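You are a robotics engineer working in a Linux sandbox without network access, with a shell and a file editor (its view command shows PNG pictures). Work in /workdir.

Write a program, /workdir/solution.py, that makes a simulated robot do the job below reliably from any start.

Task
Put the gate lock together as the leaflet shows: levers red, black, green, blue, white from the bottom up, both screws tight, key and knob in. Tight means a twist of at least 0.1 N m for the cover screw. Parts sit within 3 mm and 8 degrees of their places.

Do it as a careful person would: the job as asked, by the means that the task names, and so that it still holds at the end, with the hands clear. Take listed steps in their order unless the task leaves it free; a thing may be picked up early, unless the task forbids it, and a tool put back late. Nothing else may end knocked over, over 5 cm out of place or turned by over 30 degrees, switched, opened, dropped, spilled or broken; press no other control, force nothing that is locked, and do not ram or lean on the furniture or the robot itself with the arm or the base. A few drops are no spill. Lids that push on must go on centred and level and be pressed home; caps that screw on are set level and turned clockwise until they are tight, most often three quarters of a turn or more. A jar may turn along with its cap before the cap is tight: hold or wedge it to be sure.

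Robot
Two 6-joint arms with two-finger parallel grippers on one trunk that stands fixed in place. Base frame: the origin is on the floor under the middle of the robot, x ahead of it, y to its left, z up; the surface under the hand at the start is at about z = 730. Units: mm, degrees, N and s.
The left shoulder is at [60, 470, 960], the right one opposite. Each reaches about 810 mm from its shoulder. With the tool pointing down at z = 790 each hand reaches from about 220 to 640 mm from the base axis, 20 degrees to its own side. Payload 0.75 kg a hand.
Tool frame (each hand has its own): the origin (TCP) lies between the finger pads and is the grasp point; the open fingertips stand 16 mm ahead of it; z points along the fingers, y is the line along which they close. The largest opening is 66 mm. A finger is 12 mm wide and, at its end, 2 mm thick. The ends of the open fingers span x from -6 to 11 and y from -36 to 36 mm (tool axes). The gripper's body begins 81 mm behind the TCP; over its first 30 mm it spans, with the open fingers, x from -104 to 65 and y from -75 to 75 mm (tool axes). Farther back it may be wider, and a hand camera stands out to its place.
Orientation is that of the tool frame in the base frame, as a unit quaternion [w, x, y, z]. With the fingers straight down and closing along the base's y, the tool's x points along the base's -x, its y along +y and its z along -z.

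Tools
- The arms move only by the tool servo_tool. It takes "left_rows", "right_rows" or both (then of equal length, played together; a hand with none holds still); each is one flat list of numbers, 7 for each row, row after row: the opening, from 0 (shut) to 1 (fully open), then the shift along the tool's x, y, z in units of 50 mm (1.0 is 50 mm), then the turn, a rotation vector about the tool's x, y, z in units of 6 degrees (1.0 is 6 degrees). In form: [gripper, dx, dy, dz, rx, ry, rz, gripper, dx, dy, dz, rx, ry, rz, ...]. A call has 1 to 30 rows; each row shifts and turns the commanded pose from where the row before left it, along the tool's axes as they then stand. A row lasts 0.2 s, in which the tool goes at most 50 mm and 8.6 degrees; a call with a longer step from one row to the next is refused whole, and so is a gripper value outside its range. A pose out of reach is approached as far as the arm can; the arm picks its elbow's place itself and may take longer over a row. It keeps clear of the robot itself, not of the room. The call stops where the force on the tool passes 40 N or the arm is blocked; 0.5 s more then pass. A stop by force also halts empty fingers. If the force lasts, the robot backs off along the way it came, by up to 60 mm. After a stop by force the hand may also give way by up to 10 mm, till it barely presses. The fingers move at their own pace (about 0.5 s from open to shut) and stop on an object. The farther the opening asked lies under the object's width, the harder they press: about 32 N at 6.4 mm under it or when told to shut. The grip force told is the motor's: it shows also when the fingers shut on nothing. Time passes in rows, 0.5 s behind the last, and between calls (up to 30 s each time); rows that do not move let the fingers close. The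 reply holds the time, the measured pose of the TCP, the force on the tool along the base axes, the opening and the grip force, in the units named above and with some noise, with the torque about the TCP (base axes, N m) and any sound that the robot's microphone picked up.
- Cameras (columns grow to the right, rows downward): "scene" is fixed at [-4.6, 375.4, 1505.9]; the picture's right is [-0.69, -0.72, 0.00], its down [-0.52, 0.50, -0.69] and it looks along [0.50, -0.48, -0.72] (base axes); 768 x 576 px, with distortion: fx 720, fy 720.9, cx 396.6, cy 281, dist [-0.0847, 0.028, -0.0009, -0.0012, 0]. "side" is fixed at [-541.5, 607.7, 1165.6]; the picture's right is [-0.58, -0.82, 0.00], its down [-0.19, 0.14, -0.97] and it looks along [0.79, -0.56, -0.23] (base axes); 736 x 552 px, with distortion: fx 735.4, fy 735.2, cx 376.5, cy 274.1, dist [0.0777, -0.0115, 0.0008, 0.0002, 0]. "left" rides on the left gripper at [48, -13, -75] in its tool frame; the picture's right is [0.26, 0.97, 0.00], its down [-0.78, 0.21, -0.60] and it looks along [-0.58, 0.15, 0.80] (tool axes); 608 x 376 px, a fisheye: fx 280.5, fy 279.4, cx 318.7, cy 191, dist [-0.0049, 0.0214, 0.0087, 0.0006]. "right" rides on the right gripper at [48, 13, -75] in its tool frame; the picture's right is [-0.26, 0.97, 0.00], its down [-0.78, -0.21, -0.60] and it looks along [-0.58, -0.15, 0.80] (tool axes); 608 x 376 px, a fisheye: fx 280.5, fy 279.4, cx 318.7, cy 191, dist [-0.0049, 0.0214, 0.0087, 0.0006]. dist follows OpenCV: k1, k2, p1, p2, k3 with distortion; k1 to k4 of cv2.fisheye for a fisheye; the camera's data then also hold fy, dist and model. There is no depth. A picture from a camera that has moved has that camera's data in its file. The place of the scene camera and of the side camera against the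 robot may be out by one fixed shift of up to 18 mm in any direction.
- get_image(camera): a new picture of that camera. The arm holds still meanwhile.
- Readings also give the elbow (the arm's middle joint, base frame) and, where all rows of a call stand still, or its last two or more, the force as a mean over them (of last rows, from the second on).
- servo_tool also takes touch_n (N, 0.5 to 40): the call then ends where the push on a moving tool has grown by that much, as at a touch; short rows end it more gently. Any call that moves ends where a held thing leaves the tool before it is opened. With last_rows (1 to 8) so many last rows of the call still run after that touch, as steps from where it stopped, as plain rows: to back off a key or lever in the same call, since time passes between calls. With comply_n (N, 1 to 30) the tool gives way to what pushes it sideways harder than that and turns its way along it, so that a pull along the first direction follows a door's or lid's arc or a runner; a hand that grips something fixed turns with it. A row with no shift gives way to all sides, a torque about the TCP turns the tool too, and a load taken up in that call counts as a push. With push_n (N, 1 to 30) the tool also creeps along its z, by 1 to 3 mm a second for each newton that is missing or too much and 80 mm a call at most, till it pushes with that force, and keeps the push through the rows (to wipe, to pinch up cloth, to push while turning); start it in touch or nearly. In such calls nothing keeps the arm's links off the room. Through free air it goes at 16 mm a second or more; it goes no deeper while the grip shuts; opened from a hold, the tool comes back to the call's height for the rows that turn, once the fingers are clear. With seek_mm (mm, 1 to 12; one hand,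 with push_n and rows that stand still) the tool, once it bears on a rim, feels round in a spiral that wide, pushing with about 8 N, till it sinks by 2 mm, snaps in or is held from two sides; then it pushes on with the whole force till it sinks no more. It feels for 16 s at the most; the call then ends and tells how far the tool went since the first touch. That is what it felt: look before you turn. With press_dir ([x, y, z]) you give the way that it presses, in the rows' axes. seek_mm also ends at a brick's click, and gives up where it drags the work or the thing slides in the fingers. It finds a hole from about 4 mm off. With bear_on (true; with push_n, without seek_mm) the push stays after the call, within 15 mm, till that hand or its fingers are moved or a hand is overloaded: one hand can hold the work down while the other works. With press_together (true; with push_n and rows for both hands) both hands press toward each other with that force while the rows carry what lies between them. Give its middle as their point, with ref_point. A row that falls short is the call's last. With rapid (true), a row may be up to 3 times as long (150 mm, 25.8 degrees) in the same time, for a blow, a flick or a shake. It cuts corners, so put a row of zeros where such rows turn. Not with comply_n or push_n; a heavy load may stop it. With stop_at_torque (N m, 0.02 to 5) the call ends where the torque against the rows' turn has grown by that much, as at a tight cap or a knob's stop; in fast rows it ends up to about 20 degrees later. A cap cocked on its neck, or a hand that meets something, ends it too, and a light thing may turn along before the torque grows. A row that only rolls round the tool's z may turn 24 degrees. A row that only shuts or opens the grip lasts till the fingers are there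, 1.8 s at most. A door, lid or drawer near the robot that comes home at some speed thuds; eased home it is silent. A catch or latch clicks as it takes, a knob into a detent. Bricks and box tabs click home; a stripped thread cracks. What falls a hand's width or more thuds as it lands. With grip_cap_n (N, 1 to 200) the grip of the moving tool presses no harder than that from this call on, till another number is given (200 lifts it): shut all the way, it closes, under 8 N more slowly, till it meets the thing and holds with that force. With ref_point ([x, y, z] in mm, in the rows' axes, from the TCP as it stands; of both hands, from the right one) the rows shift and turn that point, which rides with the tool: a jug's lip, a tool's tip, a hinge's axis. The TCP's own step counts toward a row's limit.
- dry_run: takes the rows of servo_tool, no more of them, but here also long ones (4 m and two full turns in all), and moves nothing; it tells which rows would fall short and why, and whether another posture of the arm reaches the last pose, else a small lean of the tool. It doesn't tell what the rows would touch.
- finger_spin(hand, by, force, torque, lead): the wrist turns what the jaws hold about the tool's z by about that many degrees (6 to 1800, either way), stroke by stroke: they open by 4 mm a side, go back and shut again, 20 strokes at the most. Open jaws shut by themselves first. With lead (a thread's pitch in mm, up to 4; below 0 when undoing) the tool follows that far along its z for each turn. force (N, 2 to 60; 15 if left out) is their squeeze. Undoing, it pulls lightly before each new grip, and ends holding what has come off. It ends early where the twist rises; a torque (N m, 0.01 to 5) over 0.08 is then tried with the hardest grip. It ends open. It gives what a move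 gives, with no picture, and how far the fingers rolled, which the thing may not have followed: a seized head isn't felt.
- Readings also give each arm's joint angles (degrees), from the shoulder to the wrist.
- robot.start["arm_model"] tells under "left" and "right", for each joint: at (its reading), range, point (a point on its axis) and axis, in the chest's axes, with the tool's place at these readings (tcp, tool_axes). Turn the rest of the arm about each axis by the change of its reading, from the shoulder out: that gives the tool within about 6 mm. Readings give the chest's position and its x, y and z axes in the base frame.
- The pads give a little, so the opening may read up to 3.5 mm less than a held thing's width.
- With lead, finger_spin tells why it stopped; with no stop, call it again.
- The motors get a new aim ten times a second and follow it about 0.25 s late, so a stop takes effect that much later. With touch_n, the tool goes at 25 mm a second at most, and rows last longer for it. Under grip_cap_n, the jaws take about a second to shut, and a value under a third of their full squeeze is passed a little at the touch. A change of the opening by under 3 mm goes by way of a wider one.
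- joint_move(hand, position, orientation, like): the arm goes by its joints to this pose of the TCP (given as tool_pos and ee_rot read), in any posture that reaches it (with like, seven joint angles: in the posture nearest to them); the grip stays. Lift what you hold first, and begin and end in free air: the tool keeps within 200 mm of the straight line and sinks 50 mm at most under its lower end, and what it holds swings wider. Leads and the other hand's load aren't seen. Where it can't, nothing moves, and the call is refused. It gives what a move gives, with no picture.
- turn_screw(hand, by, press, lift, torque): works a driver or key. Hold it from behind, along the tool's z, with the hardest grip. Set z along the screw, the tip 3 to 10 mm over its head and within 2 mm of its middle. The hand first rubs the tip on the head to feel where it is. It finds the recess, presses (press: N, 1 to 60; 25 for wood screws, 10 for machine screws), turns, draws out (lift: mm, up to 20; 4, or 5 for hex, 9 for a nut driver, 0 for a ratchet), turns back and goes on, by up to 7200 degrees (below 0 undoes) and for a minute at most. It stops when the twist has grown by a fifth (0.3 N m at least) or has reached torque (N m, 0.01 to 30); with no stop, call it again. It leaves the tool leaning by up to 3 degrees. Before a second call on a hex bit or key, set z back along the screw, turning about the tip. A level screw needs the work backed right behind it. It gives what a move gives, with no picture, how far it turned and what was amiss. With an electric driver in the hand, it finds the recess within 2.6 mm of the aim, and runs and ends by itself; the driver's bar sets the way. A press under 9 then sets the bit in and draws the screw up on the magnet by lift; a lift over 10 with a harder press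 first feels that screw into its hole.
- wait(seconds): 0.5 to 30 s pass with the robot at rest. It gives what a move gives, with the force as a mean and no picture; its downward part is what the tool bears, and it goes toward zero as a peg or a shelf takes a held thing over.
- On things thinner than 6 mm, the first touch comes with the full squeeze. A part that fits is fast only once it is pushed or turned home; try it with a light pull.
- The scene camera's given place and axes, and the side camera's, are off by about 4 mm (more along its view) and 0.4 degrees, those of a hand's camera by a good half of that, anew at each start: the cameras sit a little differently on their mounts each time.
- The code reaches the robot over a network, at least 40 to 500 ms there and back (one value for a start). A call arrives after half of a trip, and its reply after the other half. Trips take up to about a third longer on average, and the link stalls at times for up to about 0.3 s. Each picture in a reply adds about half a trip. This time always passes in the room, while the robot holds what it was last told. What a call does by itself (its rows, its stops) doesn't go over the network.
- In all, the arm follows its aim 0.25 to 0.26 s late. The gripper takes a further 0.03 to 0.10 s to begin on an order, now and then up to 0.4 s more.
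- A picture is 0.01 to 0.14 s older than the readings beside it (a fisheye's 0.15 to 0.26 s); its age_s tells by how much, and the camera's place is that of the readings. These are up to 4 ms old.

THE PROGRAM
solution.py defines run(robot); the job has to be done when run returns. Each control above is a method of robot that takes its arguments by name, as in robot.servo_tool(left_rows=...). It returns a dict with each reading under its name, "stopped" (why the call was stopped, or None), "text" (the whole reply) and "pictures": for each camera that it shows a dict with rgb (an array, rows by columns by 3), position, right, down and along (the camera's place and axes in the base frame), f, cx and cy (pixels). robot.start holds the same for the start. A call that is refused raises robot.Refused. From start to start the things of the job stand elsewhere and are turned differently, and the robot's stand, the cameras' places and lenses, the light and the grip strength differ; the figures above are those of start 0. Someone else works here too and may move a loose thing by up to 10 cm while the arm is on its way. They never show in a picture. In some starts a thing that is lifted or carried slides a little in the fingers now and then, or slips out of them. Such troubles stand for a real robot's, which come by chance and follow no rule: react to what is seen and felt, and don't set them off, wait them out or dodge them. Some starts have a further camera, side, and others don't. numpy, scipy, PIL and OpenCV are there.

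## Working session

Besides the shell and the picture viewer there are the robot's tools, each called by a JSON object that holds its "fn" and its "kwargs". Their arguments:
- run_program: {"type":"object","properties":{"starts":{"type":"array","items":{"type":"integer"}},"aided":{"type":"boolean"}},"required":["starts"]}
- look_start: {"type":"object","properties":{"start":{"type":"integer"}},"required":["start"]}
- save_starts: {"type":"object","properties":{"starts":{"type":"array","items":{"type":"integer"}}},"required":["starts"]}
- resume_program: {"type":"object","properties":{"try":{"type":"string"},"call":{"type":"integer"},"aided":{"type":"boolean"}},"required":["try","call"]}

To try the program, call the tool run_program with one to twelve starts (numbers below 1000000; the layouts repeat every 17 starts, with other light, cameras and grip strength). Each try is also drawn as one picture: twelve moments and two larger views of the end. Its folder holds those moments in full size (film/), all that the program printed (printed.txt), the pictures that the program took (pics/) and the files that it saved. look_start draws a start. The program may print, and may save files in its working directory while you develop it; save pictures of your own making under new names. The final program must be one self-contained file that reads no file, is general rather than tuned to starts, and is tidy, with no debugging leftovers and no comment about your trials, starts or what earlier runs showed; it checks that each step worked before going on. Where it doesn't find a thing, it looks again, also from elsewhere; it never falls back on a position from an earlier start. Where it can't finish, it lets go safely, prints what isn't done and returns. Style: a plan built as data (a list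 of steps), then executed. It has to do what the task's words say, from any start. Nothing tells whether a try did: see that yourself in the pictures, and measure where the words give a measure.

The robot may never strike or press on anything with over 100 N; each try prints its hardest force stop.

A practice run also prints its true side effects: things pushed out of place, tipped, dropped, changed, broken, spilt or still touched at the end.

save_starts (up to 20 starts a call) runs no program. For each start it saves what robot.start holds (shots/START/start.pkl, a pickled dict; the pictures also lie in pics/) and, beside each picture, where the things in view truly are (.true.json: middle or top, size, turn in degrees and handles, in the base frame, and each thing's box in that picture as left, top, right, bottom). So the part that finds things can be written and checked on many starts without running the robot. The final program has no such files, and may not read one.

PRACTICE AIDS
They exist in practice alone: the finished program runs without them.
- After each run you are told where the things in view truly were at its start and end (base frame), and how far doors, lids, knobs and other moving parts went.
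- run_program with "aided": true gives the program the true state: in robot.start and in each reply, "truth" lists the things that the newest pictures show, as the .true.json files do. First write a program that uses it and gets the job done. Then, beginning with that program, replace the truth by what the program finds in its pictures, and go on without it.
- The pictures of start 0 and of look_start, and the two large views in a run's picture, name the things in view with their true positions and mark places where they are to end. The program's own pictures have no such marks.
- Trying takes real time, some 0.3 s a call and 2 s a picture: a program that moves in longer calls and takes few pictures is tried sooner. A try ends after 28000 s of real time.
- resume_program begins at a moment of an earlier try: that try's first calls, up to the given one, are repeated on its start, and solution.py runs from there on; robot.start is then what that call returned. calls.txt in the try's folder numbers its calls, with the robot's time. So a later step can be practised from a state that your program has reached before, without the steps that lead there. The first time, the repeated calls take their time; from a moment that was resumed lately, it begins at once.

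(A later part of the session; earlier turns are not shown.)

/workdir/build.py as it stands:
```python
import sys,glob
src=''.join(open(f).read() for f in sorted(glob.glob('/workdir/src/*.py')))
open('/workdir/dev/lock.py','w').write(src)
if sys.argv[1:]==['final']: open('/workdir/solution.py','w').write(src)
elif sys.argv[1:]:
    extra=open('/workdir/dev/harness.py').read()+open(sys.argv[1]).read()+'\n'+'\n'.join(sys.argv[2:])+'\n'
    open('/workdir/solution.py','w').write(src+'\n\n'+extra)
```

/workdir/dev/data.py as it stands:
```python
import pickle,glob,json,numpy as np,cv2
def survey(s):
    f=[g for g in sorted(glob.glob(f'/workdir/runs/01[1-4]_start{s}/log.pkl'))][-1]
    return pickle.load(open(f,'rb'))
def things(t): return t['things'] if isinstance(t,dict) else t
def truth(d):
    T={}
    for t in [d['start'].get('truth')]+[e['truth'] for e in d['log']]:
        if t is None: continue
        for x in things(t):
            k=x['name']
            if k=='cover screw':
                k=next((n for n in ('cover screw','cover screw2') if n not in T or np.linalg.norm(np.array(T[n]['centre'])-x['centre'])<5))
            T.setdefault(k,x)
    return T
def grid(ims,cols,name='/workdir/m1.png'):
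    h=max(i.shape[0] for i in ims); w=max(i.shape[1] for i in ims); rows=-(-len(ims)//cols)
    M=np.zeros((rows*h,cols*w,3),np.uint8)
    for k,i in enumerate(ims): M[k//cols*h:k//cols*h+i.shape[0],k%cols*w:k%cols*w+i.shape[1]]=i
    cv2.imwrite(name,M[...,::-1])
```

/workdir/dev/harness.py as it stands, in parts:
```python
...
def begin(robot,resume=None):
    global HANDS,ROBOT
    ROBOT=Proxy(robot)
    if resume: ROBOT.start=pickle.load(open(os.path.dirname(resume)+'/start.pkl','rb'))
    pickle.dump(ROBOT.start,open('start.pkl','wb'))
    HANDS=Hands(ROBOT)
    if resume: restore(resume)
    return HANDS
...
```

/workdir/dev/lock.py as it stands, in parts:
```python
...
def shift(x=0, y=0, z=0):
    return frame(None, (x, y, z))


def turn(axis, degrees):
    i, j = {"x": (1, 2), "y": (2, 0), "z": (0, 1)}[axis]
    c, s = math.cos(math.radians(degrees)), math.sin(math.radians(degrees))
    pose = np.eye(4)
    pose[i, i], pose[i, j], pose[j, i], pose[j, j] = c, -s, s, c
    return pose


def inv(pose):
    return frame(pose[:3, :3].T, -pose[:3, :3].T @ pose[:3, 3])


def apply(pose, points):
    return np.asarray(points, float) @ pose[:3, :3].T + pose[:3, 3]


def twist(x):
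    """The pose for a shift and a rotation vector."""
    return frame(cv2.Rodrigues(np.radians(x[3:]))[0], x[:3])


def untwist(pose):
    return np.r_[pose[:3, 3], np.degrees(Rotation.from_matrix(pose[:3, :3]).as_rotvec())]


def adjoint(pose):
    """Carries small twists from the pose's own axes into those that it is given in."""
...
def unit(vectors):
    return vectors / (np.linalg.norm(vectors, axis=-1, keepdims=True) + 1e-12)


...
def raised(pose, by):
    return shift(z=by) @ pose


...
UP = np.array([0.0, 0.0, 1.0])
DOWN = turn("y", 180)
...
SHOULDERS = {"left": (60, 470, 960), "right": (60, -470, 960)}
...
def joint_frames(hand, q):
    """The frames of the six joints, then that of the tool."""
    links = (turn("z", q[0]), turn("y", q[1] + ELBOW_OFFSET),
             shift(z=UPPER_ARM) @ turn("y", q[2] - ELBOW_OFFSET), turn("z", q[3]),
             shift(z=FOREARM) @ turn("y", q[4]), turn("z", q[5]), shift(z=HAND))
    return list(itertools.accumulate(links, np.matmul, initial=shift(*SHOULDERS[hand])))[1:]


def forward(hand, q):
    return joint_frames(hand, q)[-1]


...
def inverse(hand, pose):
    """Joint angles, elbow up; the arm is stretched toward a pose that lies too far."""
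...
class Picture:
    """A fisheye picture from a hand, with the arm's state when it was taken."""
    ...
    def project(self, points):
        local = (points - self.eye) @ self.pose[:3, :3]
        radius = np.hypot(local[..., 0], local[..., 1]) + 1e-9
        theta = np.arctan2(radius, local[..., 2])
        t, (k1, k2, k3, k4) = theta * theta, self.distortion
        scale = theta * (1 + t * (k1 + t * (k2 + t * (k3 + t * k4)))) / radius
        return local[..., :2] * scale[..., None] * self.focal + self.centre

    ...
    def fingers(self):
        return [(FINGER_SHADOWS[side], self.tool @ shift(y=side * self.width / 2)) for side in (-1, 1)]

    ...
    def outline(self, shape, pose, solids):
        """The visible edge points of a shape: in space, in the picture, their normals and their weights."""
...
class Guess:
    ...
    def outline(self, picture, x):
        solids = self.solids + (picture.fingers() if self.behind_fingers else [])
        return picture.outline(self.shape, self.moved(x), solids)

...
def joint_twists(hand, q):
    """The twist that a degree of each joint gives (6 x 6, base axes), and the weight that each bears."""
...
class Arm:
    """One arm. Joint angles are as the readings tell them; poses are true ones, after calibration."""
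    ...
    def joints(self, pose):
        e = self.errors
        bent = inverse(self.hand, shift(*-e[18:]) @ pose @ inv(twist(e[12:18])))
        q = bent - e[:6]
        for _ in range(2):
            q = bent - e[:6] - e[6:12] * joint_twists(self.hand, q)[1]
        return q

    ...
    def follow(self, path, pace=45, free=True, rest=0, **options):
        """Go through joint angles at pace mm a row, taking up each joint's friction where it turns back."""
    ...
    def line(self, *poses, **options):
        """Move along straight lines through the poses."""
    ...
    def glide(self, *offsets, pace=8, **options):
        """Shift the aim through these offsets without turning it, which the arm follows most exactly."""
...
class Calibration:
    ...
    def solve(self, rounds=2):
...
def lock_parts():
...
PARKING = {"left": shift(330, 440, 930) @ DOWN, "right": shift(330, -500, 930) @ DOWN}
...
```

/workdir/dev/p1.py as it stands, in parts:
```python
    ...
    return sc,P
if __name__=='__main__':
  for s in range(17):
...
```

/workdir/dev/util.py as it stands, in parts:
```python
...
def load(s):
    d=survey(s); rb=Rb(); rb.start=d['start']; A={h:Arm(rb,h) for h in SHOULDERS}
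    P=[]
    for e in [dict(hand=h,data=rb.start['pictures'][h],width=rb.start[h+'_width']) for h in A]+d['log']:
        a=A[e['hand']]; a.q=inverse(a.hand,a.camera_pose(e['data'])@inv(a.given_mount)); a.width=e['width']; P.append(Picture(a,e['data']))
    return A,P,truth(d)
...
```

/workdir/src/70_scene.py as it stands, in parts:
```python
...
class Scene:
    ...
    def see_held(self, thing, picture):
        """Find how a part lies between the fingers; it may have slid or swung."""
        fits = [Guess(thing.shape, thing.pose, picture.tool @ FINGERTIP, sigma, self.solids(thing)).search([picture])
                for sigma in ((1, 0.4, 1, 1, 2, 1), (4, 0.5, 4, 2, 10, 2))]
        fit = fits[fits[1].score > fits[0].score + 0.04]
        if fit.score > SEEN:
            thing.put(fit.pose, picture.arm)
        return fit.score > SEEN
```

```bash
cd /workdir; cat runs/015_start1/dbg.txt | cut -c1-200
```

```text
cover 0.6957892582171099 [-1.71  0.46  0.24 -0.08  0.36  0.03]
knob 0.40748738638499354 [-0.07 -1.86  1.2  -0.09 -0.23 -0.19]
key 0.5814696612239575 [-0.82 -1.96  0.97  0.04  0.07 -0.09]
follower 0.7028652319193317 [ 1.52  1.73  0.   -0.11  0.11 -0.17]
ring 0.6429476785034616 [ 2.26 -1.16 -0.02  0.02 -0.02  0.  ]
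first screw 0.48677011144663823 [ 1.42 -1.39  0.1  -0.01 -0.01  0.  ]
second screw 0.5427546831052189 [-0.13 -1.86  0.03  0.03 -0.02  0.  ]
STEP 0 bolt 19 22.4
   #0 c22 BOLT 0.67/576 [ 1.49 -0.54 -2.77  0.41 -0.6  -0.08]
  line_up [ 0.27 -0.1  -1.66] [ 0.38 -0.27 -0.1 ]
  close_in [ 0.47 -0.21  0.55] [ 0.3  -0.19 -0.19]
  grip right 0 -> 25.4 33.3
   #1 c29 BOLT 0.72/410 [ 0.18 -0.55 -0.15  0.16 -0.42  0.74]
   #2 c29 BOLT 0.72/409 [ 0.18 -0.55 -0.15  0.23 -0.43  0.78]
```

```bash
cd /workdir; sed -i 's/fit = fits\[fits\[1\].score > fits\[0\].score + 0.04\]/fit = fits[1] if fits[1].score > fits[0].score + 0.04 else fits[0]/' src/70_scene.py
python3 build.py dev/x3.py LAST=4 "RESUME='/workdir/runs/015_start1/ck0.pkl'"; head -30 runs/015_start1/calls.txt | tail -14
cat > dev/vf.py <<'EOF'
"""view logged fits: vf.py run ids [scale] [radius]"""
from util import *
import sys,lock
TH={t.name:t.shape for t in lock_parts()}
def shp(n): return getattr(lock,n,None) or TH.get(n)
class FA: 
    def __init__(s,e): s.q=np.zeros(6); s.width=e['width']; s.e=e; s.mount=inv(e['tool'])@e['pose']; s.hand=e['hand']
    def true_pose(s,q): return s.e['tool']
def pic(e): return Picture(FA(e),dict(rgb=e['rgb'],f=280.5,fy=279.4,cx=318.7,cy=191.,dist=np.array([-0.0049,0.0214,0.0087,0.0006])))
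def fits(run): return pickle.load(open(sorted(glob.glob(f'/workdir/runs/{run}*/fits.pkl'))[-1],'rb'))
def show(e,scale=1,r=None,guess=False,plain=False):
    p=pic(e); im=cv2.resize(p.rgb,None,fx=scale,fy=scale,interpolation=cv2.INTER_CUBIC); sh=shp(e['name'])
    if p.rgb.mean()<200: im=(255*(im/255.)**0.7).astype(np.uint8)
    sol=[(shp(n),T) for n,T in e['solids'] if shp(n)]+p.fingers()
    for T,col in ([(e['guess'],(255,0,0))] if guess else [])+([] if plain else [(e['fit'],(0,255,0))]):
        for u in p.outline(sh,T,sol)[1]:
            x,y=np.round((u+.5)*scale-.5).astype(int); im[y:y+1+(scale>2),x:x+1+(scale>2)]=col
    if r:
        x,y=(np.clip(p.project(apply(e['fit'],sh.middle)),0,(607,375))*scale).astype(int); R=int(r*scale)
        im=cv2.copyMakeBorder(im,R,R,R,R,cv2.BORDER_CONSTANT)[y:y+2*R,x:x+2*R].copy()
    cv2.putText(im,f"{e['name']} {e['score']:.2f}",(3,14),0,.5,(255,255,0),1); return im
if __name__=='__main__':
    L=fits(sys.argv[1]); ids=sys.argv[2].split(','); sc=float(sys.argv[3]) if len(sys.argv)>3 else 1; r=int(sys.argv[4]) if len(sys.argv)>4 else None
    ims=[show(L[int(i.strip('pg'))],sc,r,'g' in i,'p' in i) for i in ids]
    grid(ims,min(len(ims),max(1,1830//ims[0].shape[1])))
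EOF
```

```text
16 20.1 s servo_tool
17 20.2 s get_image
18 22.4 s servo_tool
19 22.6 s get_image
20 32.2 s servo_tool
21 35.3 s servo_tool
22 35.5 s get_image
23 37.0 s servo_tool
24 37.9 s servo_tool
25 38.7 s servo_tool
26 39.8 s servo_tool
27 40.9 s servo_tool
28 42.4 s servo_tool
29 42.5 s get_image
```

{"fn": "resume_program", "kwargs": {"try": "015_start1", "call": 19, "aided": true}}

```text
start 1: the program ran to its end; ended at 196 s after 134 calls; force stops 0; side effects: lk black is still touched; picture: runs/016_start1/film.png
truly, at the start (base frame, mm): lock case middle [408.0, -64.0, 748.0], turned -86.0 degrees; dead bolt middle [362.0, -250.0, 742.0], turned 89.0 degrees; brass ward ring middle [570.0, 152.0, 734.0], turned 164.0 degrees; red-marked lock lever middle [447.0, 190.0, 746.0], turned -90.0 degrees; black-marked lock lever middle [293.0, 190.0, 746.0], turned -90.0 degrees; green-marked lock lever middle [500.0, 190.0, 746.0], turned -90.0 degrees; blue-marked lock lever middle [345.0, 190.0, 746.0], turned -90.0 degrees; white-marked lock lever middle [394.0, 190.0, 746.0], turned -90.0 degrees; bevelled latch middle [275.0, -320.0, 742.0], turned 64.0 degrees; brass follower middle [427.0, 281.0, 743.0], turned 91.0 degrees; lock cover plate middle [516.0, -306.0, 751.0], turned -88.0 degrees; gate key middle [527.0, -33.0, 779.0], turned -92.0 degrees; brass door knob middle [556.0, -80.0, 767.0], turned 178.0 degrees; cover screw middle [269.0, 35.0, 742.0], turned -116.0 degrees; cover screw middle [254.0, 125.0, 742.0], turned -74.0 degrees; cross screwdriver middle [250.0, -108.0, 745.0], turned -95.0 degrees
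truly, at the end (base frame, mm): lock case middle [408.0, -56.0, 748.0], turned -85.0 degrees; dead bolt middle [407.0, -79.0, 746.0], turned -85.0 degrees; brass ward ring middle [372.0, -61.0, 738.0], turned 96.0 degrees; red-marked lock lever middle [402.0, -44.0, 740.0], turned -84.0 degrees; black-marked lock lever middle [386.0, -10.0, 800.0], turned -84.0 degrees; green-marked lock lever middle [500.0, 189.0, 746.0], turned -90.0 degrees; blue-marked lock lever middle [345.0, 189.0, 746.0], turned -90.0 degrees; white-marked lock lever middle [394.0, 189.0, 746.0], turned -90.0 degrees; bevelled latch middle [275.0, -320.0, 742.0], turned 64.0 degrees; brass follower middle [427.0, 281.0, 743.0], turned 91.0 degrees; lock cover plate middle [516.0, -306.0, 751.0], turned -88.0 degrees; gate key middle [527.0, -33.0, 779.0], turned -92.0 degrees; brass door knob middle [556.0, -80.0, 767.0], turned 178.0 degrees; cover screw middle [269.0, 35.0, 742.0], turned -116.0 degrees; cover screw middle [254.0, 125.0, 742.0], turned -74.0 degrees; key block middle [525.0, -83.0, 745.0], turned -92.0 degrees
0 bolt call 19 t 22.6
1 ring call 54 t 67.3
2 red lever call 79 t 98.4
3 black lever call 103 t 124.6
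setback the black lever won't go in
cpu 9
```

```bash
cd /workdir; cat $(ls -d runs/* | tail -1)/dbg.txt | cut -c1-200
```

```text
STEP 0 bolt 19 22.6
   #0 c22 BOLT 0.67/574 [ 1.46 -0.36 -2.71 -0.46 -0.47 -0.46]
  line_up [ 0.6  -1.05 -1.7 ] [ 0.3  -0.18 -0.41]
  close_in [-0.11  0.24  0.1 ] [ 0.29 -0.18 -0.25]
  grip right 0 -> 25.7 33.2
   #1 c29 BOLT 0.74/421 [ 0.59 -0.52 -0.2  -0.71 -0.29  0.32]
   #2 c29 BOLT 0.74/421 [ 0.62 -0.52 -0.22 -0.72 -0.27  0.33]
  line_up [ 2.11 -0.69  1.24] [-0.1  -0.14  0.13]
   #3 c32 BOLT 0.71/394 [ 0.59  0.03 -0.44 -0.39 -0.27 -0.21]
   #4 c32 BOLT 0.71/394 [ 0.61  0.04 -0.47 -0.43 -0.25 -0.24]
   #5 c32 CASE 0.83/983 [ 0.88 -1.85  1.78  0.06 -0.01 -0.04]
  line_up [ 0.53  0.5  -2.11] [ 0.16  0.03 -0.24]
   #6 c34 BOLT 0.73/403 [ 0.04  0.01 -0.08 -0.13  0.1  -0.05]
   #7 c34 BOLT 0.73/403 [ 0.05  0.01 -0.09 -0.12  0.11 -0.05]
   #8 c34 CASE 0.83/979 [ 0.07  0.25 -0.01  0.07  0.06 -0.12]
  close_in [0.66 1.08 0.98] [-0.38  0.22 -0.28]
  lower [ 3.78  1.86 24.88] [-1.5 -0.5  4.5]
  wiggle [ 414.55 -131.75  789.17] [-2.6 -1.9  7.2]
  lower [ 5.85  3.29 24.68] [-3.3 -4.4 13.7]
  line_up [ 0.58 -0.6   0.88] [-0.01 -0.02  0.17]
   #9 c43 BOLT 0.71/392 [ 0.07  0.01 -0.12  0.13  1.09 -0.08]
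   #10 c43 BOLT 0.71/392 [ 0.09  0.01 -0.13  0.17  1.1  -0.06]
   #11 c43 CASE 0.83/1005 [-0.26 -0.14  0.08 -0.07 -0.06  0.17]
  close_in [-0.44  0.61  0.32] [0.01 1.14 0.4 ]
  lower [0.95 5.35 1.09] [-5.7 -6.1  9.9]
  grip right 30.4 -> 30.8 0.0
   #12 c54 CASE 0.85/948 [-0.76  2.06  0.   -0.06 -0.03  0.82]
   #13 c54 BOLT 0.74/440 [-5.81 -0.83 -3.32  0.37 -0.31 -0.13]
STEP 1 ring 54 67.3
   #14 c57 RING 0.71/165 [-0.36  2.17 -0.01 -0.09 -0.19  0.11]
  line_up [2.83 0.36 3.1 ] [ 0.12 -0.51 -0.24]
  close_in [-1.21  0.76 -0.31] [-0.02 -0.36 -0.36]
  grip left 0 -> 17.9 33.3
   #15 c64 RING 0.91/189 [-1.32  0.41  0.77  0.19  1.31 -0.01]
   #16 c64 RING 0.92/190 [-1.46  0.46  1.03  0.24  1.16  0.03]
  line_up [2.4  0.38 1.98] [-0.4  -0.24 -0.31]
   #17 c67 RING 0.72/152 [ 0.65 -0.26 -1.33 -0.06  0.15  0.1 ]
   #18 c67 RING 0.68/145 [ 0.32 -0.14 -0.44  0.95 -5.42 -0.25]
   #19 c67 CASE 0.61/1030 [-0.92  3.03 -0.61  0.67  0.39  0.13]
  line_up [ 2.23 -0.41  1.09] [ 0.17 -0.06  0.12]
   #20 c69 RING 0.64/138 [-0.08 -0.02  0.02  0.62 -2.95 -0.16]
   #21 c69 RING 0.67/143 [-0.42  0.06  0.67  1.1  -5.42 -0.49]
   #22 c69 CASE 0.62/1074 [-0.12  0.08  0.43  0.04  0.01 -0.01]
  line_up [3.39 1.34 1.74] [-0.13  0.12 -0.21]
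   #23 c71 RING 0.65/137 [-0.38  0.08  0.81  0.11 -1.3  -0.02]
   #24 c71 RING 0.66/140 [-0.63  0.15  1.29  0.21 -2.37 -0.05]
   #25 c71 CASE 0.62/1093 [ 0.   -0.11 -0.15 -0.01  0.02  0.  ]
  close_in [-0.11 -0.04 -1.  ] [ 0.09 -1.1  -0.08]
  lower [-0.22 -1.47 -0.62] [-0.3  2.7  1.6]
  grip left 23.4 -> 23.4 0.1
   #26 c79 CASE 0.64/1041 [ 0.06 -0.22  0.31  0.15 -0.14 -0.1 ]
   #27 c79 RING 0.71/149 [-0.72  0.22  1.04  0.14 -2.22  0.1 ]
STEP 2 red lever 79 98.4
   #28 c81 red lever 0.63/640 [-2.01 -0.79  0.66  0.2   0.23  0.37]
  line_up [-1.37  0.36 -0.21] [0.32 0.35 0.06]
  close_in [-0.26 -0.2  -0.36] [ 0.46  0.36 -0.13]
  grip left 0 -> 28.8 32.5
   #29 c88 red lever 0.64/591 [-2.04  0.07  0.87  0.29 -0.49  0.75]
   #30 c88 red lever 0.64/593 [-2.09  0.09  0.97  0.24 -0.53  0.77]
  line_up [2.44 1.31 0.52] [ 0.08 -0.14 -0.13]
   #31 c91 red lever 0.66/606 [ 0.04  0.07  0.04 -0.13 -0.14 -0.02]
   #32 c91 red lever 0.66/606 [ 0.04  0.07  0.05 -0.14 -0.15 -0.02]
   #33 c91 CASE 0.61/1100 [ 0.51 -0.5  -0.06 -0.73  0.14 -0.15]
  line_up [1.52 0.17 1.76] [-0.05 -0.19 -0.12]
   #34 c93 red lever 0.63/583 [ 0.08 -0.09 -0.19  0.06  0.22 -0.1 ]
   #35 c93 red lever 0.63/583 [ 0.09 -0.1  -0.23  0.06  0.23 -0.11]
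   #36 c93 CASE 0.61/1124 [ 0.22 -0.38 -0.05 -0.03  0.04  0.01]
  close_in [-1.73 -0.82 -0.53] [ 0.22  0.1  -0.25]
  lower [ 1.21 -1.35 -0.86] [-1.7  2.6  3.5]
  grip left 35 -> 34.8 0.1
   #37 c103 CASE 0.61/1263 [-0.09  0.68  0.1   0.32 -0.01 -0.07]
   #38 c103 red lever 0.70/646 [-0.16  0.32  1.29  0.52  0.51  0.96]
STEP 3 black lever 103 124.6
   #39 c105 black lever 0.68/709 [-0.8  -0.34 -0.61 -0.    0.32  0.26]
  line_up [-1.48  4.43 -2.33] [ 0.55  0.26 -0.07]
  close_in [0.31 0.51 0.17] [ 0.55  0.47 -0.24]
  grip left 0 -> 28.9 33.1
   #40 c112 black lever 0.66/620 [-1.11  0.06  0.33 -0.24 -0.4   0.83]
   #41 c112 black lever 0.66/620 [-1.13  0.08  0.38 -0.28 -0.44  0.86]
  line_up [2.17 0.54 0.  ] [-0.16  0.32 -0.39]
   #42 c115 black lever 0.62/587 [-0.    0.06  0.21 -0.39 -0.28  0.02]
   #43 c115 black lever 0.62/589 [-0.02  0.06  0.24 -0.41 -0.31  0.04]
   #44 c115 CASE 0.61/1089 [ 0.22 -0.33 -0.15 -0.36  0.04 -0.  ]
  close_in [ 0.61  0.89 -1.39] [-0.92  0.02 -0.42]
  lower [ 0.36 -1.6  15.78] [-4.5  7.   7.1]
  wiggle [405.16 -34.47 769.98] [-0.6  1.4 -0.5]
  lower [-0.23 -1.5   8.05] [-2.2  5.8  6.6]
  line_up [ 0.49 -0.37  2.21] [-0.26 -0.09  0.  ]
   #45 c124 black lever 0.72/734 [  0.18  -0.03  -1.25   0.63 -12.13  -0.83]
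   #46 c124 black lever 0.71/727 [  0.17  -0.03  -1.23   0.69 -12.17  -0.85]
   #47 c124 CASE 0.60/1004 [ 0.34 -0.13  0.11 -0.04 -0.    0.08]
  line_up [-0.64  0.49 -1.96] [ 0.05 -0.04 -0.15]
   #48 c126 black lever 0.68/699 [ 0.01  0.05  0.03 -0.16 -0.58  0.06]
   #49 c126 black lever 0.68/698 [ 0.01  0.05  0.04 -0.13 -0.58  0.06]
   #50 c126 CASE 0.64/1091 [-0.2  -0.27  0.26  0.03 -0.15 -0.15]
  close_in [0.72 0.75 0.05] [-0.1  -0.47 -0.36]
  lower [ 2.11 -2.49  6.62] [-4.7  7.2 11.2]
  wiggle [407.84 -40.17 765.3 ] [-4.9  8.4 10.9]
  lower [ 2.47 -3.26  4.27] [-3.1  6.1 17.7]
  line_up [ -4.49   3.42 -15.41] [1.04 1.49 0.05]
   #51 c137 black lever 0.69/752 [  0.64  -0.04  -2.08  -0.59 -15.66  -0.4 ]
   #52 c137 black lever 0.73/743 [  0.69  -0.08  -2.17  -0.52 -16.39  -0.24]
   #53 c137 CASE 0.65/1072 [-8.91 -2.6   0.78  0.36 -0.04  1.27]
  close_in [ 3.44 -0.67  3.93] [  0.04 -16.     0.97]
  lower [ 3.63 -2.04 23.76] [-0.6  1.4  6.1]
  wiggle [403.1  -34.99 777.59] [-1.7  2.7  0. ]
  lower [ 1.87 -2.64 19.96] [-4.3  5.9  7.4]
  line_up [-15.65  27.81   1.64] [-0.44 -1.31 -0.37]
   #54 c146 black lever 0.32/376 [-2.64  0.39  0.82 -0.56  2.51 -1.24]
   #55 c146 black lever 0.61/606 [ 0.72 -0.12 -2.23  1.64 26.74  0.06]
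   #56 c146 CASE 0.60/882 [ 0.68  0.43 -0.84  0.07 -0.01 -0.22]
  close_in [-15.57  24.41   2.37] [ 0.94 25.22 -0.44]
  lower [-15.91  25.75  18.82] [-0.7 -0.2 13.1]
  wiggle [386.18  -2.71 775.18] [-1.7  4.3  8. ]
  lower [-15.81  25.37  19.02] [-1.9  3.4  8.9]
```

```bash
cd /workdir; cat >> dev/harness.py <<'EOF'
CALLS=[]
_send=Arm.send
def send(self,aims,rest=0,**o):
    a0,q0,t0=self.aim.copy(),self.q.copy(),self.robot.t
    r=_send(self,aims,rest,**o)
    CALLS.append(dict(call=STATE['calls'],hand=self.hand,aim0=a0,q0=q0,aims=np.array(aims),rest=rest,q=self.q.copy(),t0=t0,t=self.robot.t,force=self.force,held=self.held and self.held.name,stopped=r,pose=self.pose,tag=STATE.get('tag'),torque=self.reply[self.hand+'_wrist_torque']))
    return r
Arm.send=send
_finish=finish
def finish(): pickle.dump(CALLS,open('calls.pkl','wb')); _finish()
EOF
cat > dev/x4.py <<'EOF'
def run(robot):
    H=begin(robot); rng=np.random.default_rng(3)
    H.arms['right'].follow([H.arms['right'].joints(PARKING['right'])])
    for h,spots in (('left',[(400,-40,-90,25),(380,200,-90,0)]),('right',[(420,-110,90,0),(450,-330,0,10)])):
        a=H.arms[h]
        for x,y,yaw,lean in spots:
            G=shift(x,y,850)@turn('z',yaw)@turn('y',-lean)@DOWN
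            STATE['tag']='arrive'; a.follow([a.joints(raised(G,60)),a.joints(raised(G,20))],rest=1)
            out=unit((G[:3,3]-SHOULDERS[h])*(1,1,0)); side=np.cross(UP,out)
            STATE['tag']='down'
            for k in range(5): a.glide(-6*UP)
            STATE['tag']='rest'; a.send([],rest=1); a.send([],rest=10)
            for d,n in ((out*1.5,4),(-out*1.5,5),(out*1.5,3),(side,4),(-side,5),(UP*3,6),(-UP*3,6)):
                STATE['tag']='seq'
                for k in range(n): a.glide(d)
            STATE['tag']='line'
            for k in range(3): a.line(shift(*rng.normal(size=2)*2,-4)@a.pose)
            a.line(raised(a.pose,80))
        a.follow([a.joints(PARKING[h])])
    finish()
EOF
python3 build.py dev/x4.py
```

```text
(no output)
```

{"fn": "run_program", "kwargs": {"starts": [1], "aided": true}}

```text
start 1: the program ran to its end; ended at 185 s after 183 calls; force stops 0; side effects: none; picture: runs/017_start1/film.png
truly, at the start (base frame, mm): lock case middle [408.0, -64.0, 748.0], turned -86.0 degrees; dead bolt middle [362.0, -250.0, 742.0], turned 89.0 degrees; brass ward ring middle [570.0, 152.0, 734.0], turned 164.0 degrees; red-marked lock lever middle [447.0, 190.0, 746.0], turned -90.0 degrees; black-marked lock lever middle [293.0, 190.0, 746.0], turned -90.0 degrees; green-marked lock lever middle [500.0, 190.0, 746.0], turned -90.0 degrees; blue-marked lock lever middle [345.0, 190.0, 746.0], turned -90.0 degrees; white-marked lock lever middle [394.0, 190.0, 746.0], turned -90.0 degrees; bevelled latch middle [275.0, -320.0, 742.0], turned 64.0 degrees; brass follower middle [427.0, 281.0, 743.0], turned 91.0 degrees; lock cover plate middle [516.0, -306.0, 751.0], turned -88.0 degrees; gate key middle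 [527.0, -33.0, 779.0], turned -92.0 degrees; brass door knob middle [556.0, -80.0, 767.0], turned 178.0 degrees; cover screw middle [269.0, 35.0, 742.0], turned -116.0 degrees; cover screw middle [254.0, 125.0, 742.0], turned -74.0 degrees; cross screwdriver middle [250.0, -108.0, 745.0], turned -95.0 degrees
truly, at the end (base frame, mm): lock case middle [408.0, -64.0, 748.0], turned -86.0 degrees; dead bolt middle [362.0, -250.0, 742.0], turned 89.0 degrees; brass ward ring middle [570.0, 152.0, 734.0], turned 164.0 degrees; red-marked lock lever middle [447.0, 190.0, 746.0], turned -90.0 degrees; black-marked lock lever middle [293.0, 190.0, 746.0], turned -90.0 degrees; green-marked lock lever middle [500.0, 190.0, 746.0], turned -90.0 degrees; blue-marked lock lever middle [345.0, 190.0, 746.0], turned -90.0 degrees; white-marked lock lever middle [394.0, 190.0, 746.0], turned -90.0 degrees; bevelled latch middle [275.0, -320.0, 742.0], turned 64.0 degrees; brass follower middle [427.0, 281.0, 743.0], turned 91.0 degrees; lock cover plate middle [516.0, -306.0, 751.0], turned -88.0 degrees; gate key middle [527.0, -33.0, 779.0], turned -92.0 degrees; brass door knob middle [556.0, -80.0, 767.0], turned 178.0 degrees; cover screw middle [269.0, 35.0, 742.0], turned -116.0 degrees; cover screw middle [254.0, 125.0, 742.0], turned -74.0 degrees; lever rest middle [395.0, 190.0, 737.0], turned -90.0 degrees
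cpu 2
```

```bash
cd /workdir/dev; cat > k1.py <<'EOF'
from util import *
import sys
C=pickle.load(open(sorted(glob.glob(f'/workdir/runs/{sys.argv[1]}*/calls.pkl'))[-1],'rb'))
import matplotlib; matplotlib.use('Agg'); import matplotlib.pyplot as plt
EOF
python3 -c "import matplotlib" ; cat > k1.py <<'EOF'
from util import *
import sys
C=pickle.load(open(sorted(glob.glob(f'/workdir/runs/{sys.argv[1]}*/calls.pkl'))[-1],'rb'))
a,b=int(sys.argv[2]),int(sys.argv[3])
for c in C[a:b]:
    aim=c['aims'][-1] if len(c['aims']) else c['aim0']; h=c['hand']
    F=lambda q: forward(h,q)[:3,3]
    out=unit((F(c['q'])-SHOULDERS[h])*(1,1,0)); B=np.array([out,np.cross(UP,out),UP])
    f=lambda v,n=1: ' '.join(f'{x:{4+n}.{n}f}' for x in v)
    print(c['call'],(c['tag'] or '')[:4],'|',f(B@(F(aim)-F(c['aim0']))),'|',f(B@(F(c['q'])-F(c['q0']))),'| lag',f(aim-c['q'],2))
EOF
python3 k1.py 017 1 46
```

```text
2 arri | 247.4 -109.1 -147.3 | 244.8 -107.0 -147.5 | lag  -0.13  -0.29  -0.72  -0.24   0.04   0.04
3 down |   0.0  -0.0  -6.0 |   0.6   0.2  -4.5 | lag  -0.14  -0.36  -0.29  -0.35  -0.29   0.27
4 down |   0.0  -0.0  -6.0 |   0.6  -0.0  -5.6 | lag  -0.13  -0.48   0.02  -0.40  -0.47   0.36
5 down |   0.0  -0.0  -6.0 |   0.0   0.2  -7.3 | lag  -0.15  -0.51  -0.22  -0.34  -0.08   0.30
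6 down |   0.0  -0.0  -6.0 |  -0.4  -0.3  -6.2 | lag  -0.11  -0.41  -0.44  -0.35   0.08   0.48
7 down |  -0.0  -0.0  -6.0 |   0.2   0.3  -6.2 | lag  -0.15  -0.52  -0.28  -0.32  -0.02   0.28
8 rest |   0.0   0.0   0.0 |  -0.1  -0.0  -0.3 | lag  -0.15  -0.51  -0.36  -0.31   0.05   0.25
9 rest |   0.0   0.0   0.0 |  -0.2  -0.2  -0.7 | lag  -0.14  -0.66  -0.17  -0.33  -0.21   0.32
10 seq |   1.5  -0.0  -0.0 |  -0.5  -0.0  -2.5 | lag  -0.12  -0.47  -0.98  -0.36   0.28   0.28
11 seq |   1.5  -0.0  -0.0 |   0.9  -0.1  -1.2 | lag  -0.16  -0.50  -1.17  -0.16   0.35   0.10
12 seq |   1.5  -0.0  -0.0 |   1.9  -0.2   1.2 | lag  -0.13  -0.48  -0.95  -0.23   0.14   0.22
13 seq |   1.5   0.0  -0.0 |   2.6  -0.8  -1.0 | lag  -0.08  -0.80  -0.55  -0.12   0.08   0.24
14 seq |  -1.5  -0.0  -0.0 |   0.0  -0.1  -0.0 | lag  -0.05  -1.17   0.14  -0.22  -0.23   0.41
15 seq |  -1.5  -0.0   0.0 |  -2.4  -0.2  -3.6 | lag  -0.02  -1.55   0.27  -0.36  -0.42   0.59
16 seq |  -1.5  -0.0  -0.0 |  -2.7   0.1  -4.8 | lag   0.02  -1.90   0.09  -0.54  -0.22   0.62
17 seq |  -1.5  -0.0  -0.0 |  -1.8  -0.2  -2.4 | lag   0.03  -2.20   0.21  -0.52  -0.31   0.52
18 seq |  -1.5  -0.0   0.0 |  -2.5  -0.3  -4.3 | lag   0.03  -2.58   0.13  -0.43  -0.20   0.40
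19 seq |   1.5   0.0  -0.0 |  -0.0  -0.0   0.2 | lag   0.01  -2.22  -0.52  -0.35   0.07   0.26
20 seq |   1.5   0.0  -0.0 |   0.1  -0.1   0.3 | lag   0.02  -1.72  -1.47  -0.22   0.71   0.04
21 seq |   1.5   0.0  -0.0 |   3.7   0.1   6.4 | lag  -0.03  -1.42  -0.83  -0.14   0.15   0.16
22 seq |  -0.0   1.0  -0.0 |   0.1  -0.1   0.2 | lag   0.08  -1.41  -0.83  -0.18   0.16   0.30
23 seq |  -0.0   1.0   0.0 |   0.1   0.1   0.1 | lag   0.18  -1.32  -1.01  -0.16   0.38   0.25
24 seq |  -0.0   1.0  -0.0 |   0.1   0.4   0.2 | lag   0.24  -1.32  -0.96  -0.19   0.36   0.34
25 seq |  -0.0   1.0  -0.0 |   0.0   0.2   0.1 | lag   0.32  -1.30  -0.98  -0.22   0.39   0.43
26 seq |   0.0  -1.0  -0.0 |   0.1   0.0   0.1 | lag   0.22  -1.34  -0.87  -0.20   0.30   0.34
27 seq |   0.0  -1.0  -0.0 |   0.1   0.0   0.2 | lag   0.11  -1.38  -0.76  -0.18   0.19   0.25
28 seq |   0.0  -1.0  -0.0 |  -0.0  -0.0   0.1 | lag   0.01  -1.39  -0.72  -0.15   0.13   0.15
29 seq |   0.0  -1.0  -0.0 |   0.1   0.0   0.1 | lag  -0.09  -1.43  -0.61  -0.16   0.04   0.16
30 seq |   0.0  -1.0   0.0 |   0.2  -0.2   0.3 | lag  -0.18  -1.48  -0.46  -0.16  -0.09   0.11
31 seq |  -0.0  -0.0   3.0 |  -1.0  -0.3  -0.1 | lag  -0.16  -1.54  -0.96  -0.02   0.36  -0.01
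32 seq |  -0.0   0.0   3.0 |  -0.9  -0.1  -0.2 | lag  -0.17  -1.79  -1.04   0.01   0.34   0.01
33 seq |   0.0   0.0   3.0 |  -0.4  -0.3   0.6 | lag  -0.11  -2.08  -0.88  -0.16   0.14   0.24
34 seq |  -0.0   0.0   3.0 |  -0.1  -0.0   2.1 | lag  -0.13  -2.19  -0.83  -0.12   0.06   0.05
35 seq |  -0.0   0.0   3.0 |  -0.2   0.0   1.0 | lag  -0.13  -2.32  -0.95  -0.10   0.21   0.14
36 seq |   0.0   0.0   3.0 |   0.1  -0.1   3.5 | lag  -0.12  -2.19  -1.13  -0.09   0.37   0.12
37 seq |  -0.0  -0.0  -3.0 |   0.1   0.1   0.3 | lag  -0.12  -1.97  -0.88  -0.19  -0.07   0.29
38 seq |   0.0  -0.0  -3.0 |   1.5   0.2   0.7 | lag  -0.12  -1.74  -0.68  -0.25  -0.04   0.30
39 seq |   0.0  -0.0  -3.0 |   1.1   0.2   0.5 | lag  -0.11  -1.51  -0.48  -0.33  -0.11   0.42
40 seq |  -0.0   0.0  -3.0 |   0.9   0.1   0.1 | lag  -0.10  -1.27  -0.40  -0.37  -0.08   0.40
41 seq |  -0.0   0.0  -3.0 |   0.5   0.2  -1.2 | lag  -0.10  -1.02  -0.57  -0.37   0.20   0.38
42 seq |   0.0  -0.0  -3.0 |   1.0  -0.2   0.1 | lag  -0.07  -0.85  -0.32  -0.45   0.03   0.44
43 line |   8.3   1.5  -4.7 |   5.4   0.6  -5.8 | lag  -0.07  -0.36  -1.47  -0.11   0.44   0.09
44 line |   2.6   0.2  -4.1 |   2.5  -0.1  -3.6 | lag  -0.05  -0.47  -1.09  -0.19  -0.06   0.43
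45 line |  -2.8  -2.5  -8.1 |   0.7  -0.4  -3.0 | lag  -0.20  -0.36  -0.48  -0.23   0.05   0.00
46 line |   1.8   1.3 102.8 |  -1.4  -1.7  78.9 | lag  -0.04  -1.91  -1.69   0.22   0.44   0.05Traceback (most recent call last):
  File "<string>", line 1, in <module>
    import matplotlib
ModuleNotFoundError: No module named 'matplotlib'
```

```bash
cd /workdir/dev; python3 k1.py 017 92 137
```

```text
93 arri | 342.6 213.1 -64.8 | 341.6 214.5 -67.2 | lag  -0.21  -0.49  -0.29  -0.04  -0.14  -0.03
94 down |  -0.0   0.0  -6.0 |   0.4  -0.1  -4.3 | lag  -0.20  -0.45  -0.02  -0.04  -0.45  -0.02
95 down |   0.0  -0.0  -6.0 |   0.5  -0.1  -7.0 | lag  -0.19  -0.64   0.11  -0.04  -0.40  -0.01
96 down |  -0.0   0.0  -6.0 |  -0.8  -0.2  -4.7 | lag  -0.17  -0.39  -0.07  -0.04  -0.46   0.02
97 down |  -0.0   0.0  -6.0 |   0.2  -0.4  -6.6 | lag  -0.13  -0.57   0.13  -0.04  -0.60   0.06
98 down |   0.0   0.0  -6.0 |   0.0  -0.0  -5.2 | lag  -0.13  -0.44   0.05  -0.04  -0.54   0.06
99 rest |   0.0   0.0   0.0 |  -0.1   0.0  -0.8 | lag  -0.13  -0.47  -0.04  -0.05  -0.41   0.06
100 rest |   0.0   0.0   0.0 |  -0.4  -0.2  -0.4 | lag  -0.11  -0.52  -0.05  -0.05  -0.47   0.08
101 seq |   1.5  -0.0  -0.0 |  -0.3   0.0  -1.6 | lag  -0.11  -0.39  -0.63  -0.05  -0.14   0.08
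102 seq |   1.5  -0.0  -0.0 |  -0.3   0.0  -2.6 | lag  -0.11  -0.41  -1.11  -0.05   0.14   0.08
103 seq |   1.5  -0.0  -0.0 |   2.0  -0.2   0.5 | lag  -0.08  -0.47  -0.90  -0.05  -0.01   0.11
104 seq |   1.5  -0.0  -0.0 |   3.0  -0.0  -0.2 | lag  -0.08  -0.77  -0.38  -0.05  -0.23   0.11
105 seq |  -1.5   0.0  -0.0 |   0.1  -0.1  -0.0 | lag  -0.07  -1.08   0.19  -0.05  -0.50   0.11
106 seq |  -1.5   0.0  -0.0 |  -2.5   0.2  -3.0 | lag  -0.09  -1.37   0.09  -0.05  -0.46   0.10
107 seq |  -1.5   0.0  -0.0 |  -2.1  -0.3  -2.6 | lag  -0.06  -1.70   0.17  -0.05  -0.54   0.13
108 seq |  -1.5   0.0  -0.0 |  -1.9   0.4  -2.3 | lag  -0.10  -1.99   0.20  -0.05  -0.52   0.09
109 seq |  -1.5   0.0  -0.0 |  -1.5  -0.2  -1.5 | lag  -0.07  -2.13   0.14  -0.05  -0.31   0.12
110 seq |   1.5  -0.0  -0.0 |   0.0   0.0   0.0 | lag  -0.08  -1.84  -0.39  -0.05  -0.07   0.12
111 seq |   1.5  -0.0  -0.0 |   0.1  -0.1   0.1 | lag  -0.07  -1.55  -0.90  -0.05   0.15   0.13
112 seq |   1.5  -0.0  -0.0 |   0.9   0.1   0.8 | lag  -0.08  -1.29  -1.22  -0.05   0.32   0.12
113 seq |   0.0   1.0  -0.0 |   0.9  -0.1   1.1 | lag   0.04  -1.29  -0.98  -0.05   0.20   0.24
114 seq |   0.0   1.0  -0.0 |   0.1  -0.0   0.2 | lag   0.16  -1.29  -0.93  -0.05   0.15   0.35
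115 seq |   0.0   1.0  -0.0 |   0.2   0.2   0.2 | lag   0.25  -1.32  -0.84  -0.06   0.09   0.28
116 seq |   0.0   1.0  -0.0 |  -0.1   1.2   0.4 | lag   0.22  -1.27  -0.85  -0.06   0.05   0.26
117 seq |  -0.0  -1.0  -0.0 |   0.1   0.1   0.3 | lag   0.10  -1.26  -0.81  -0.06  -0.01   0.14
118 seq |  -0.0  -1.0  -0.0 |   0.2   0.1   0.2 | lag  -0.02  -1.28  -0.72  -0.06  -0.07   0.02
119 seq |  -0.0  -1.0  -0.0 |   0.5  -0.5   0.3 | lag  -0.07  -1.27  -0.67  -0.05  -0.01   0.12
120 seq |  -0.0  -1.0  -0.0 |   0.1  -0.6   0.2 | lag  -0.12  -1.28  -0.61  -0.05  -0.06   0.07
121 seq |  -0.0  -1.0  -0.0 |   0.1  -0.8   0.4 | lag  -0.15  -1.26  -0.57  -0.05  -0.13   0.04
122 seq |   0.0  -0.0   3.0 |  -0.6  -0.6   0.5 | lag  -0.08  -1.51  -0.63  -0.04  -0.05   0.11
123 seq |  -0.0   0.0   3.0 |  -0.4   0.1   0.3 | lag  -0.09  -1.73  -0.79  -0.05   0.21   0.10
124 seq |   0.0   0.0   3.0 |  -0.8   0.0   0.6 | lag  -0.09  -1.90  -0.96  -0.05   0.33   0.10
125 seq |   0.0   0.0   3.0 |  -0.6  -0.2   1.0 | lag  -0.07  -2.16  -0.91  -0.05   0.19   0.12
126 seq |   0.0   0.0   3.0 |  -0.8   0.2   1.2 | lag  -0.09  -2.29  -1.05  -0.05   0.23   0.10
127 seq |   0.0   0.0   3.0 |   0.3  -0.0   3.3 | lag  -0.09  -2.28  -0.99  -0.05   0.17   0.10
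128 seq |   0.0  -0.0  -3.0 |   0.2  -0.1   0.5 | lag  -0.08  -2.06  -0.67  -0.05  -0.37   0.10
129 seq |  -0.0  -0.0  -3.0 |   1.3  -0.1   0.4 | lag  -0.08  -1.83  -0.40  -0.04  -0.54   0.11
130 seq |   0.0   0.0  -3.0 |   2.1  -0.2  -0.1 | lag  -0.02  -1.62  -0.16  -0.17  -0.40   0.22
131 seq |   0.0   0.0  -3.0 |   0.4  -0.4  -0.8 | lag   0.03  -1.30  -0.29  -0.16  -0.25   0.27
132 seq |  -0.0  -0.0  -3.0 |   0.9   0.2  -0.3 | lag  -0.04  -1.11  -0.08  -0.04  -0.42   0.15
133 seq |   0.0   0.0  -3.0 |   0.5   0.1  -0.9 | lag  -0.04  -0.89  -0.06  -0.04  -0.43   0.14
134 line |  -2.4  -2.7  -7.5 |  -0.4  -1.3  -3.3 | lag  -0.23  -0.59   0.24   0.02  -0.53  -0.12
135 line |  -1.5   2.3  -3.5 |  -2.0   0.1  -4.0 | lag   0.07  -0.54   0.05  -0.15  -0.39   0.05
136 line |   0.4  -3.2  -4.0 |   0.3  -0.4  -4.6 | lag  -0.24  -0.57  -0.01  -0.15  -0.29   0.04
137 line |   2.6   0.6  93.5 |   0.8  -0.3  73.6 | lag  -0.15  -2.52  -0.50  -0.15   0.14   0.01
```

```bash
cd /workdir/dev; cat > k2.py <<'EOF'
from util import *
import sys
def rows17(run):
    C=pickle.load(open(sorted(glob.glob(f'/workdir/runs/{run}*/calls.pkl'))[-1],'rb'))
    return [(c['hand'],c['q0'],c['q'],c['aims'][-1]) for c in C if len(c['aims']) and c['tag'] in('down','seq','line')]
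L=pickle.load(open('/workdir/runs/010_start2/log.pkl','rb'))
R10=[(b[1],a[2],b[2],b[3]) for a,b in zip(L,L[1:]) if a[1]==b[1] and b[0]!='arrive']
for name,R in (('017',rows17('017')),('010',R10)):
    grp={}
    for h,q0,q,aim in R:
        key=(h,round(q[0]/12),round(q[5]/30)); grp.setdefault(key,[]).append((q-q0,aim-q,joint_twists(h,q)[1]))
    for key,v in grp.items():
        d,lag,ld=map(np.array,zip(*v))
        if len(d)<8: continue
        s=''
        for k in range(6):
            th=(0.06,0.15,0.25,0.1,0.2,0.1)[k]
            p,m=lag[d[:,k]>th,k],lag[d[:,k]<-th,k]
            f=lambda x: f'{np.median(x):5.2f}({len(x):2d})' if len(x) else '   --    '
            s+=f' |{ld[:,k].mean():5.2f} {f(m)}{f(p)}'
        print(name,key[0][0],s)
EOF
python3 k2.py
```

```text
017 l  | 0.00 -0.07( 2)   --     | 1.24 -1.72( 3)-0.48(12) | 0.58 -0.95( 7)-0.22( 9) | 0.03 -0.34( 8)-0.19( 5) | 0.03 -0.08(15) 0.18(10) |-0.00  0.16(11) 0.37(12)
017 l  | 0.00  0.10( 3) 0.10( 5) | 0.91 -1.76( 5)-0.32(11) | 0.47 -1.13( 3)-0.19(10) |-0.00  0.05( 8)-0.10( 6) |-0.00 -0.10(14) 0.30( 8) | 0.00  0.15( 7) 0.08( 8)
017 r  | 0.00    --     0.22( 1) | 1.11    --    -0.45( 3) | 0.53    --     0.05( 3) |-0.00    --       --     |-0.00 -0.42( 4)   --     |-0.00  0.12( 1) 0.26( 3)
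017 r  | 0.00 -0.10( 4)-0.04( 1) | 1.12 -2.40( 2)-0.52( 8) | 0.52 -0.70( 4) 0.14( 7) |-0.00 -0.01( 2)-0.17( 1) |-0.00 -0.44(12) 0.15( 8) | 0.00  0.13( 2) 0.15( 1)
017 r  | 0.00 -0.10( 5) 0.27( 3) | 0.84 -1.77( 4)-0.19(13) | 0.46 -1.08( 4)-0.22( 5) | 0.01  0.04( 8)-0.19( 3) | 0.02 -0.42(13) 0.15( 7) |-0.00 -0.12( 6)-0.07( 8)
010 r  | 0.00 -0.12( 4) 0.01( 1) | 1.15 -2.26( 2)-0.43( 4) | 0.54 -0.87( 4)-0.34( 4) | 0.00  0.10( 2) 0.16( 3) |-0.00  0.04( 4) 0.03( 2) |-0.00 -0.01( 3)-0.08( 3)
010 r  | 0.00 -0.19( 1)-0.15( 1) | 0.74 -1.69( 3)-0.36( 3) | 0.43 -0.69( 1)-0.22( 2) | 0.00  0.29( 2) 0.09( 2) | 0.00 -0.02( 4) 0.22( 3) | 0.00 -0.06( 2) 0.07( 4)
010 r  | 0.00    --     0.18( 2) | 1.19 -2.61( 1)-0.61( 1) | 0.55 -0.93( 3) 0.01( 3) | 0.00  0.09( 1)   --     |-0.00 -0.22( 5) 0.16( 4) | 0.00    --     0.05( 2)
010 l  | 0.00  0.13( 1) 0.22( 3) | 1.13 -2.24( 2)-0.67( 3) | 0.53 -0.82( 2)   --     |-0.00 -0.11( 2)-0.18( 1) | 0.00 -0.18( 3) 0.09( 3) |-0.00  0.05( 2) 0.08( 4)
010 l  | 0.00 -0.18( 4)   --     | 1.21 -2.34( 2)-0.86( 2) | 0.56 -0.86( 3) 0.16( 4) | 0.00  0.14( 2) 0.05( 1) | 0.00 -0.48( 3)-0.08( 3) | 0.00 -0.06( 2)-0.06( 3)
```

```bash
cd /workdir/dev; cat > k3.py <<'EOF'
from util import *
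C=pickle.load(open('/workdir/runs/017_start1/calls.pkl','rb')); st=pickle.load(open('/workdir/runs/017_start1/start.pkl','rb'))
for s in range(6):
    x=pickle.load(open(f'../shots/{s}/start.pkl','rb')); print(x['left_ee_rot'],x['right_ee_rot'],x['left_tool_pos'],x['left_joint angles'])
def feats(h,q,d):
    tw,load=joint_twists(h,q); fr=joint_frames(h,q); axes=tw[3:].T
    side=(np.cross(fr[6][:3,0]*(-20),-UP)*axes).sum(1)*0.8/600*(np.arange(6)>0)
    ld=load+side
    return np.c_[-np.linalg.inv(tw),np.diag(load)[:,1:5],np.diag(side)[:,3:5],np.diag(d),np.diag(d*np.abs(ld))[:,1:3]]
for h in SHOULDERS:
    X=[];Y=[];K=[]; first=[c for c in C if c['hand']==h][0]; A0=forward(h,first['aim0'])
    prev=np.zeros(6)
    for c in C:
        if c['hand']!=h or not len(c['aims']): continue
        dq=c['q']-c['q0']; aim=c['aims'][-1]; da=aim-(c['aims'][-2] if len(c['aims'])>1 else c['aim0']); d=np.sign(da)
        F=feats(h,c['q'],d); F[:,:6]=F[:,:6]@adjoint(A0)
        for k in range(6):
            if dq[k]*d[k]>(0.05,0.15,0.25,0.1,0.2,0.1)[k] and abs(da[k])>0.05: X.append(F[k]);Y.append((aim-c['q'])[k]);K.append(k)
    X,Y,K=map(np.array,(X,Y,K)); w=1/np.array([.04,.12,.2,.1,.15,.1])[K]
    pr=1/np.r_[5,5,5,1,1,1,[3]*4,10,10,[.5]*6,1,1]
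    b=np.linalg.solve((X.T*w**2)@X+np.diag(pr**2),(X.T*w**2)@Y); r=Y-X@b
    print(h,'xi',b[:6],'sag',b[6:10],'side',b[10:12],'f0',b[12:18],'f1',b[18:]); print(' res',[(int((K==k).sum()),round(r[K==k].std(),2)) for k in range(6)])
    C0=A0@twist(b[:6]); print(' C0 rot vs DOWN',untwist(inv(DOWN)@C0)[3:],'actual0',untwist(inv(DOWN)@forward(h,first['q0']))[3:],'C0-actual',C0[:3,3]-forward(h,first['q0'])[:3,3], inverse(h,C0)-first['q0'])
EOF
python3 k3.py
```

```text
[-0.007, 0.001, 1.0, 0.004] [-0.005, -0.002, 1.0, -0.006] [421.2, 230.5, 977.2] [33.5, 16.4, 0.0, 84.0, 0.1, 80.6, 33.3]
[-0.005, 0.001, 1.0, 0.005] [-0.005, -0.003, 1.0, -0.007] [352.3, 224.9, 1014.9] [40.0, 5.3, 0.0, 92.2, 0.0, 83.4, 39.9]
[-0.004, 0.001, 1.0, 0.006] [-0.005, -0.002, 1.0, -0.005] [336.1, 108.6, 1040.4] [52.6, 20.0, 0.0, 66.4, 0.0, 94.5, 52.5]
[-0.004, 0.002, 1.0, 0.007] [-0.005, -0.002, 1.0, -0.005] [347.7, 59.3, 1037.4] [55.0, 32.0, 0.0, 47.5, 0.0, 101.4, 54.7]
[-0.007, 0.0, 1.0, 0.001] [-0.003, -0.003, 1.0, -0.008] [473.3, 358.4, 1013.6] [15.1, 14.3, 0.0, 80.1, 0.1, 86.5, 15.0]
[-0.007, 0.001, 1.0, 0.004] [-0.004, -0.002, 1.0, -0.006] [400.0, 226.3, 985.2] [35.6, 13.2, 0.0, 87.2, 0.1, 80.7, 35.4]
left xi [ 1.22  0.25  0.72 -0.02  0.31 -0.29] sag [-1.1  -0.45 -3.79 -2.88] side [-22.97   3.61] f0 [0.13 0.56 0.14 0.11 0.18 0.1 ] f1 [0.18 0.57]
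 res [(7, np.float64(0.08)), (33, np.float64(0.18)), (30, np.float64(0.28)), (14, np.float64(0.14)), (48, np.float64(0.15)), (27, np.float64(0.14))]
 C0 rot vs DOWN [ 0.21 -0.06 -0.17] actual0 [-0.57  0.57  0.11] C0-actual [-0.4  -0.44  6.86] [ 0.01 -0.81 -0.28 -0.19  0.1  -0.26]
right xi [-0.55 -0.16 -2.34 -0.04 -0.26  0.11] sag [-1.52 -1.14  1.41  1.21] side [3.48 0.34] f0 [ 0.15 -0.08  0.2   0.17  0.29  0.1 ] f1 [0.94 0.36]
 res [(13, np.float64(0.12)), (33, np.float64(0.13)), (26, np.float64(0.26)), (8, np.float64(0.11)), (46, np.float64(0.14)), (20, np.float64(0.22))]
 C0 rot vs DOWN [-0.47 -0.57 -0.23] actual0 [ 0.8   0.57 -0.34] C0-actual [ 0.96  0.42 13.78] [ 0.01 -1.16 -0.74 -0.19  0.2   0.12]
```

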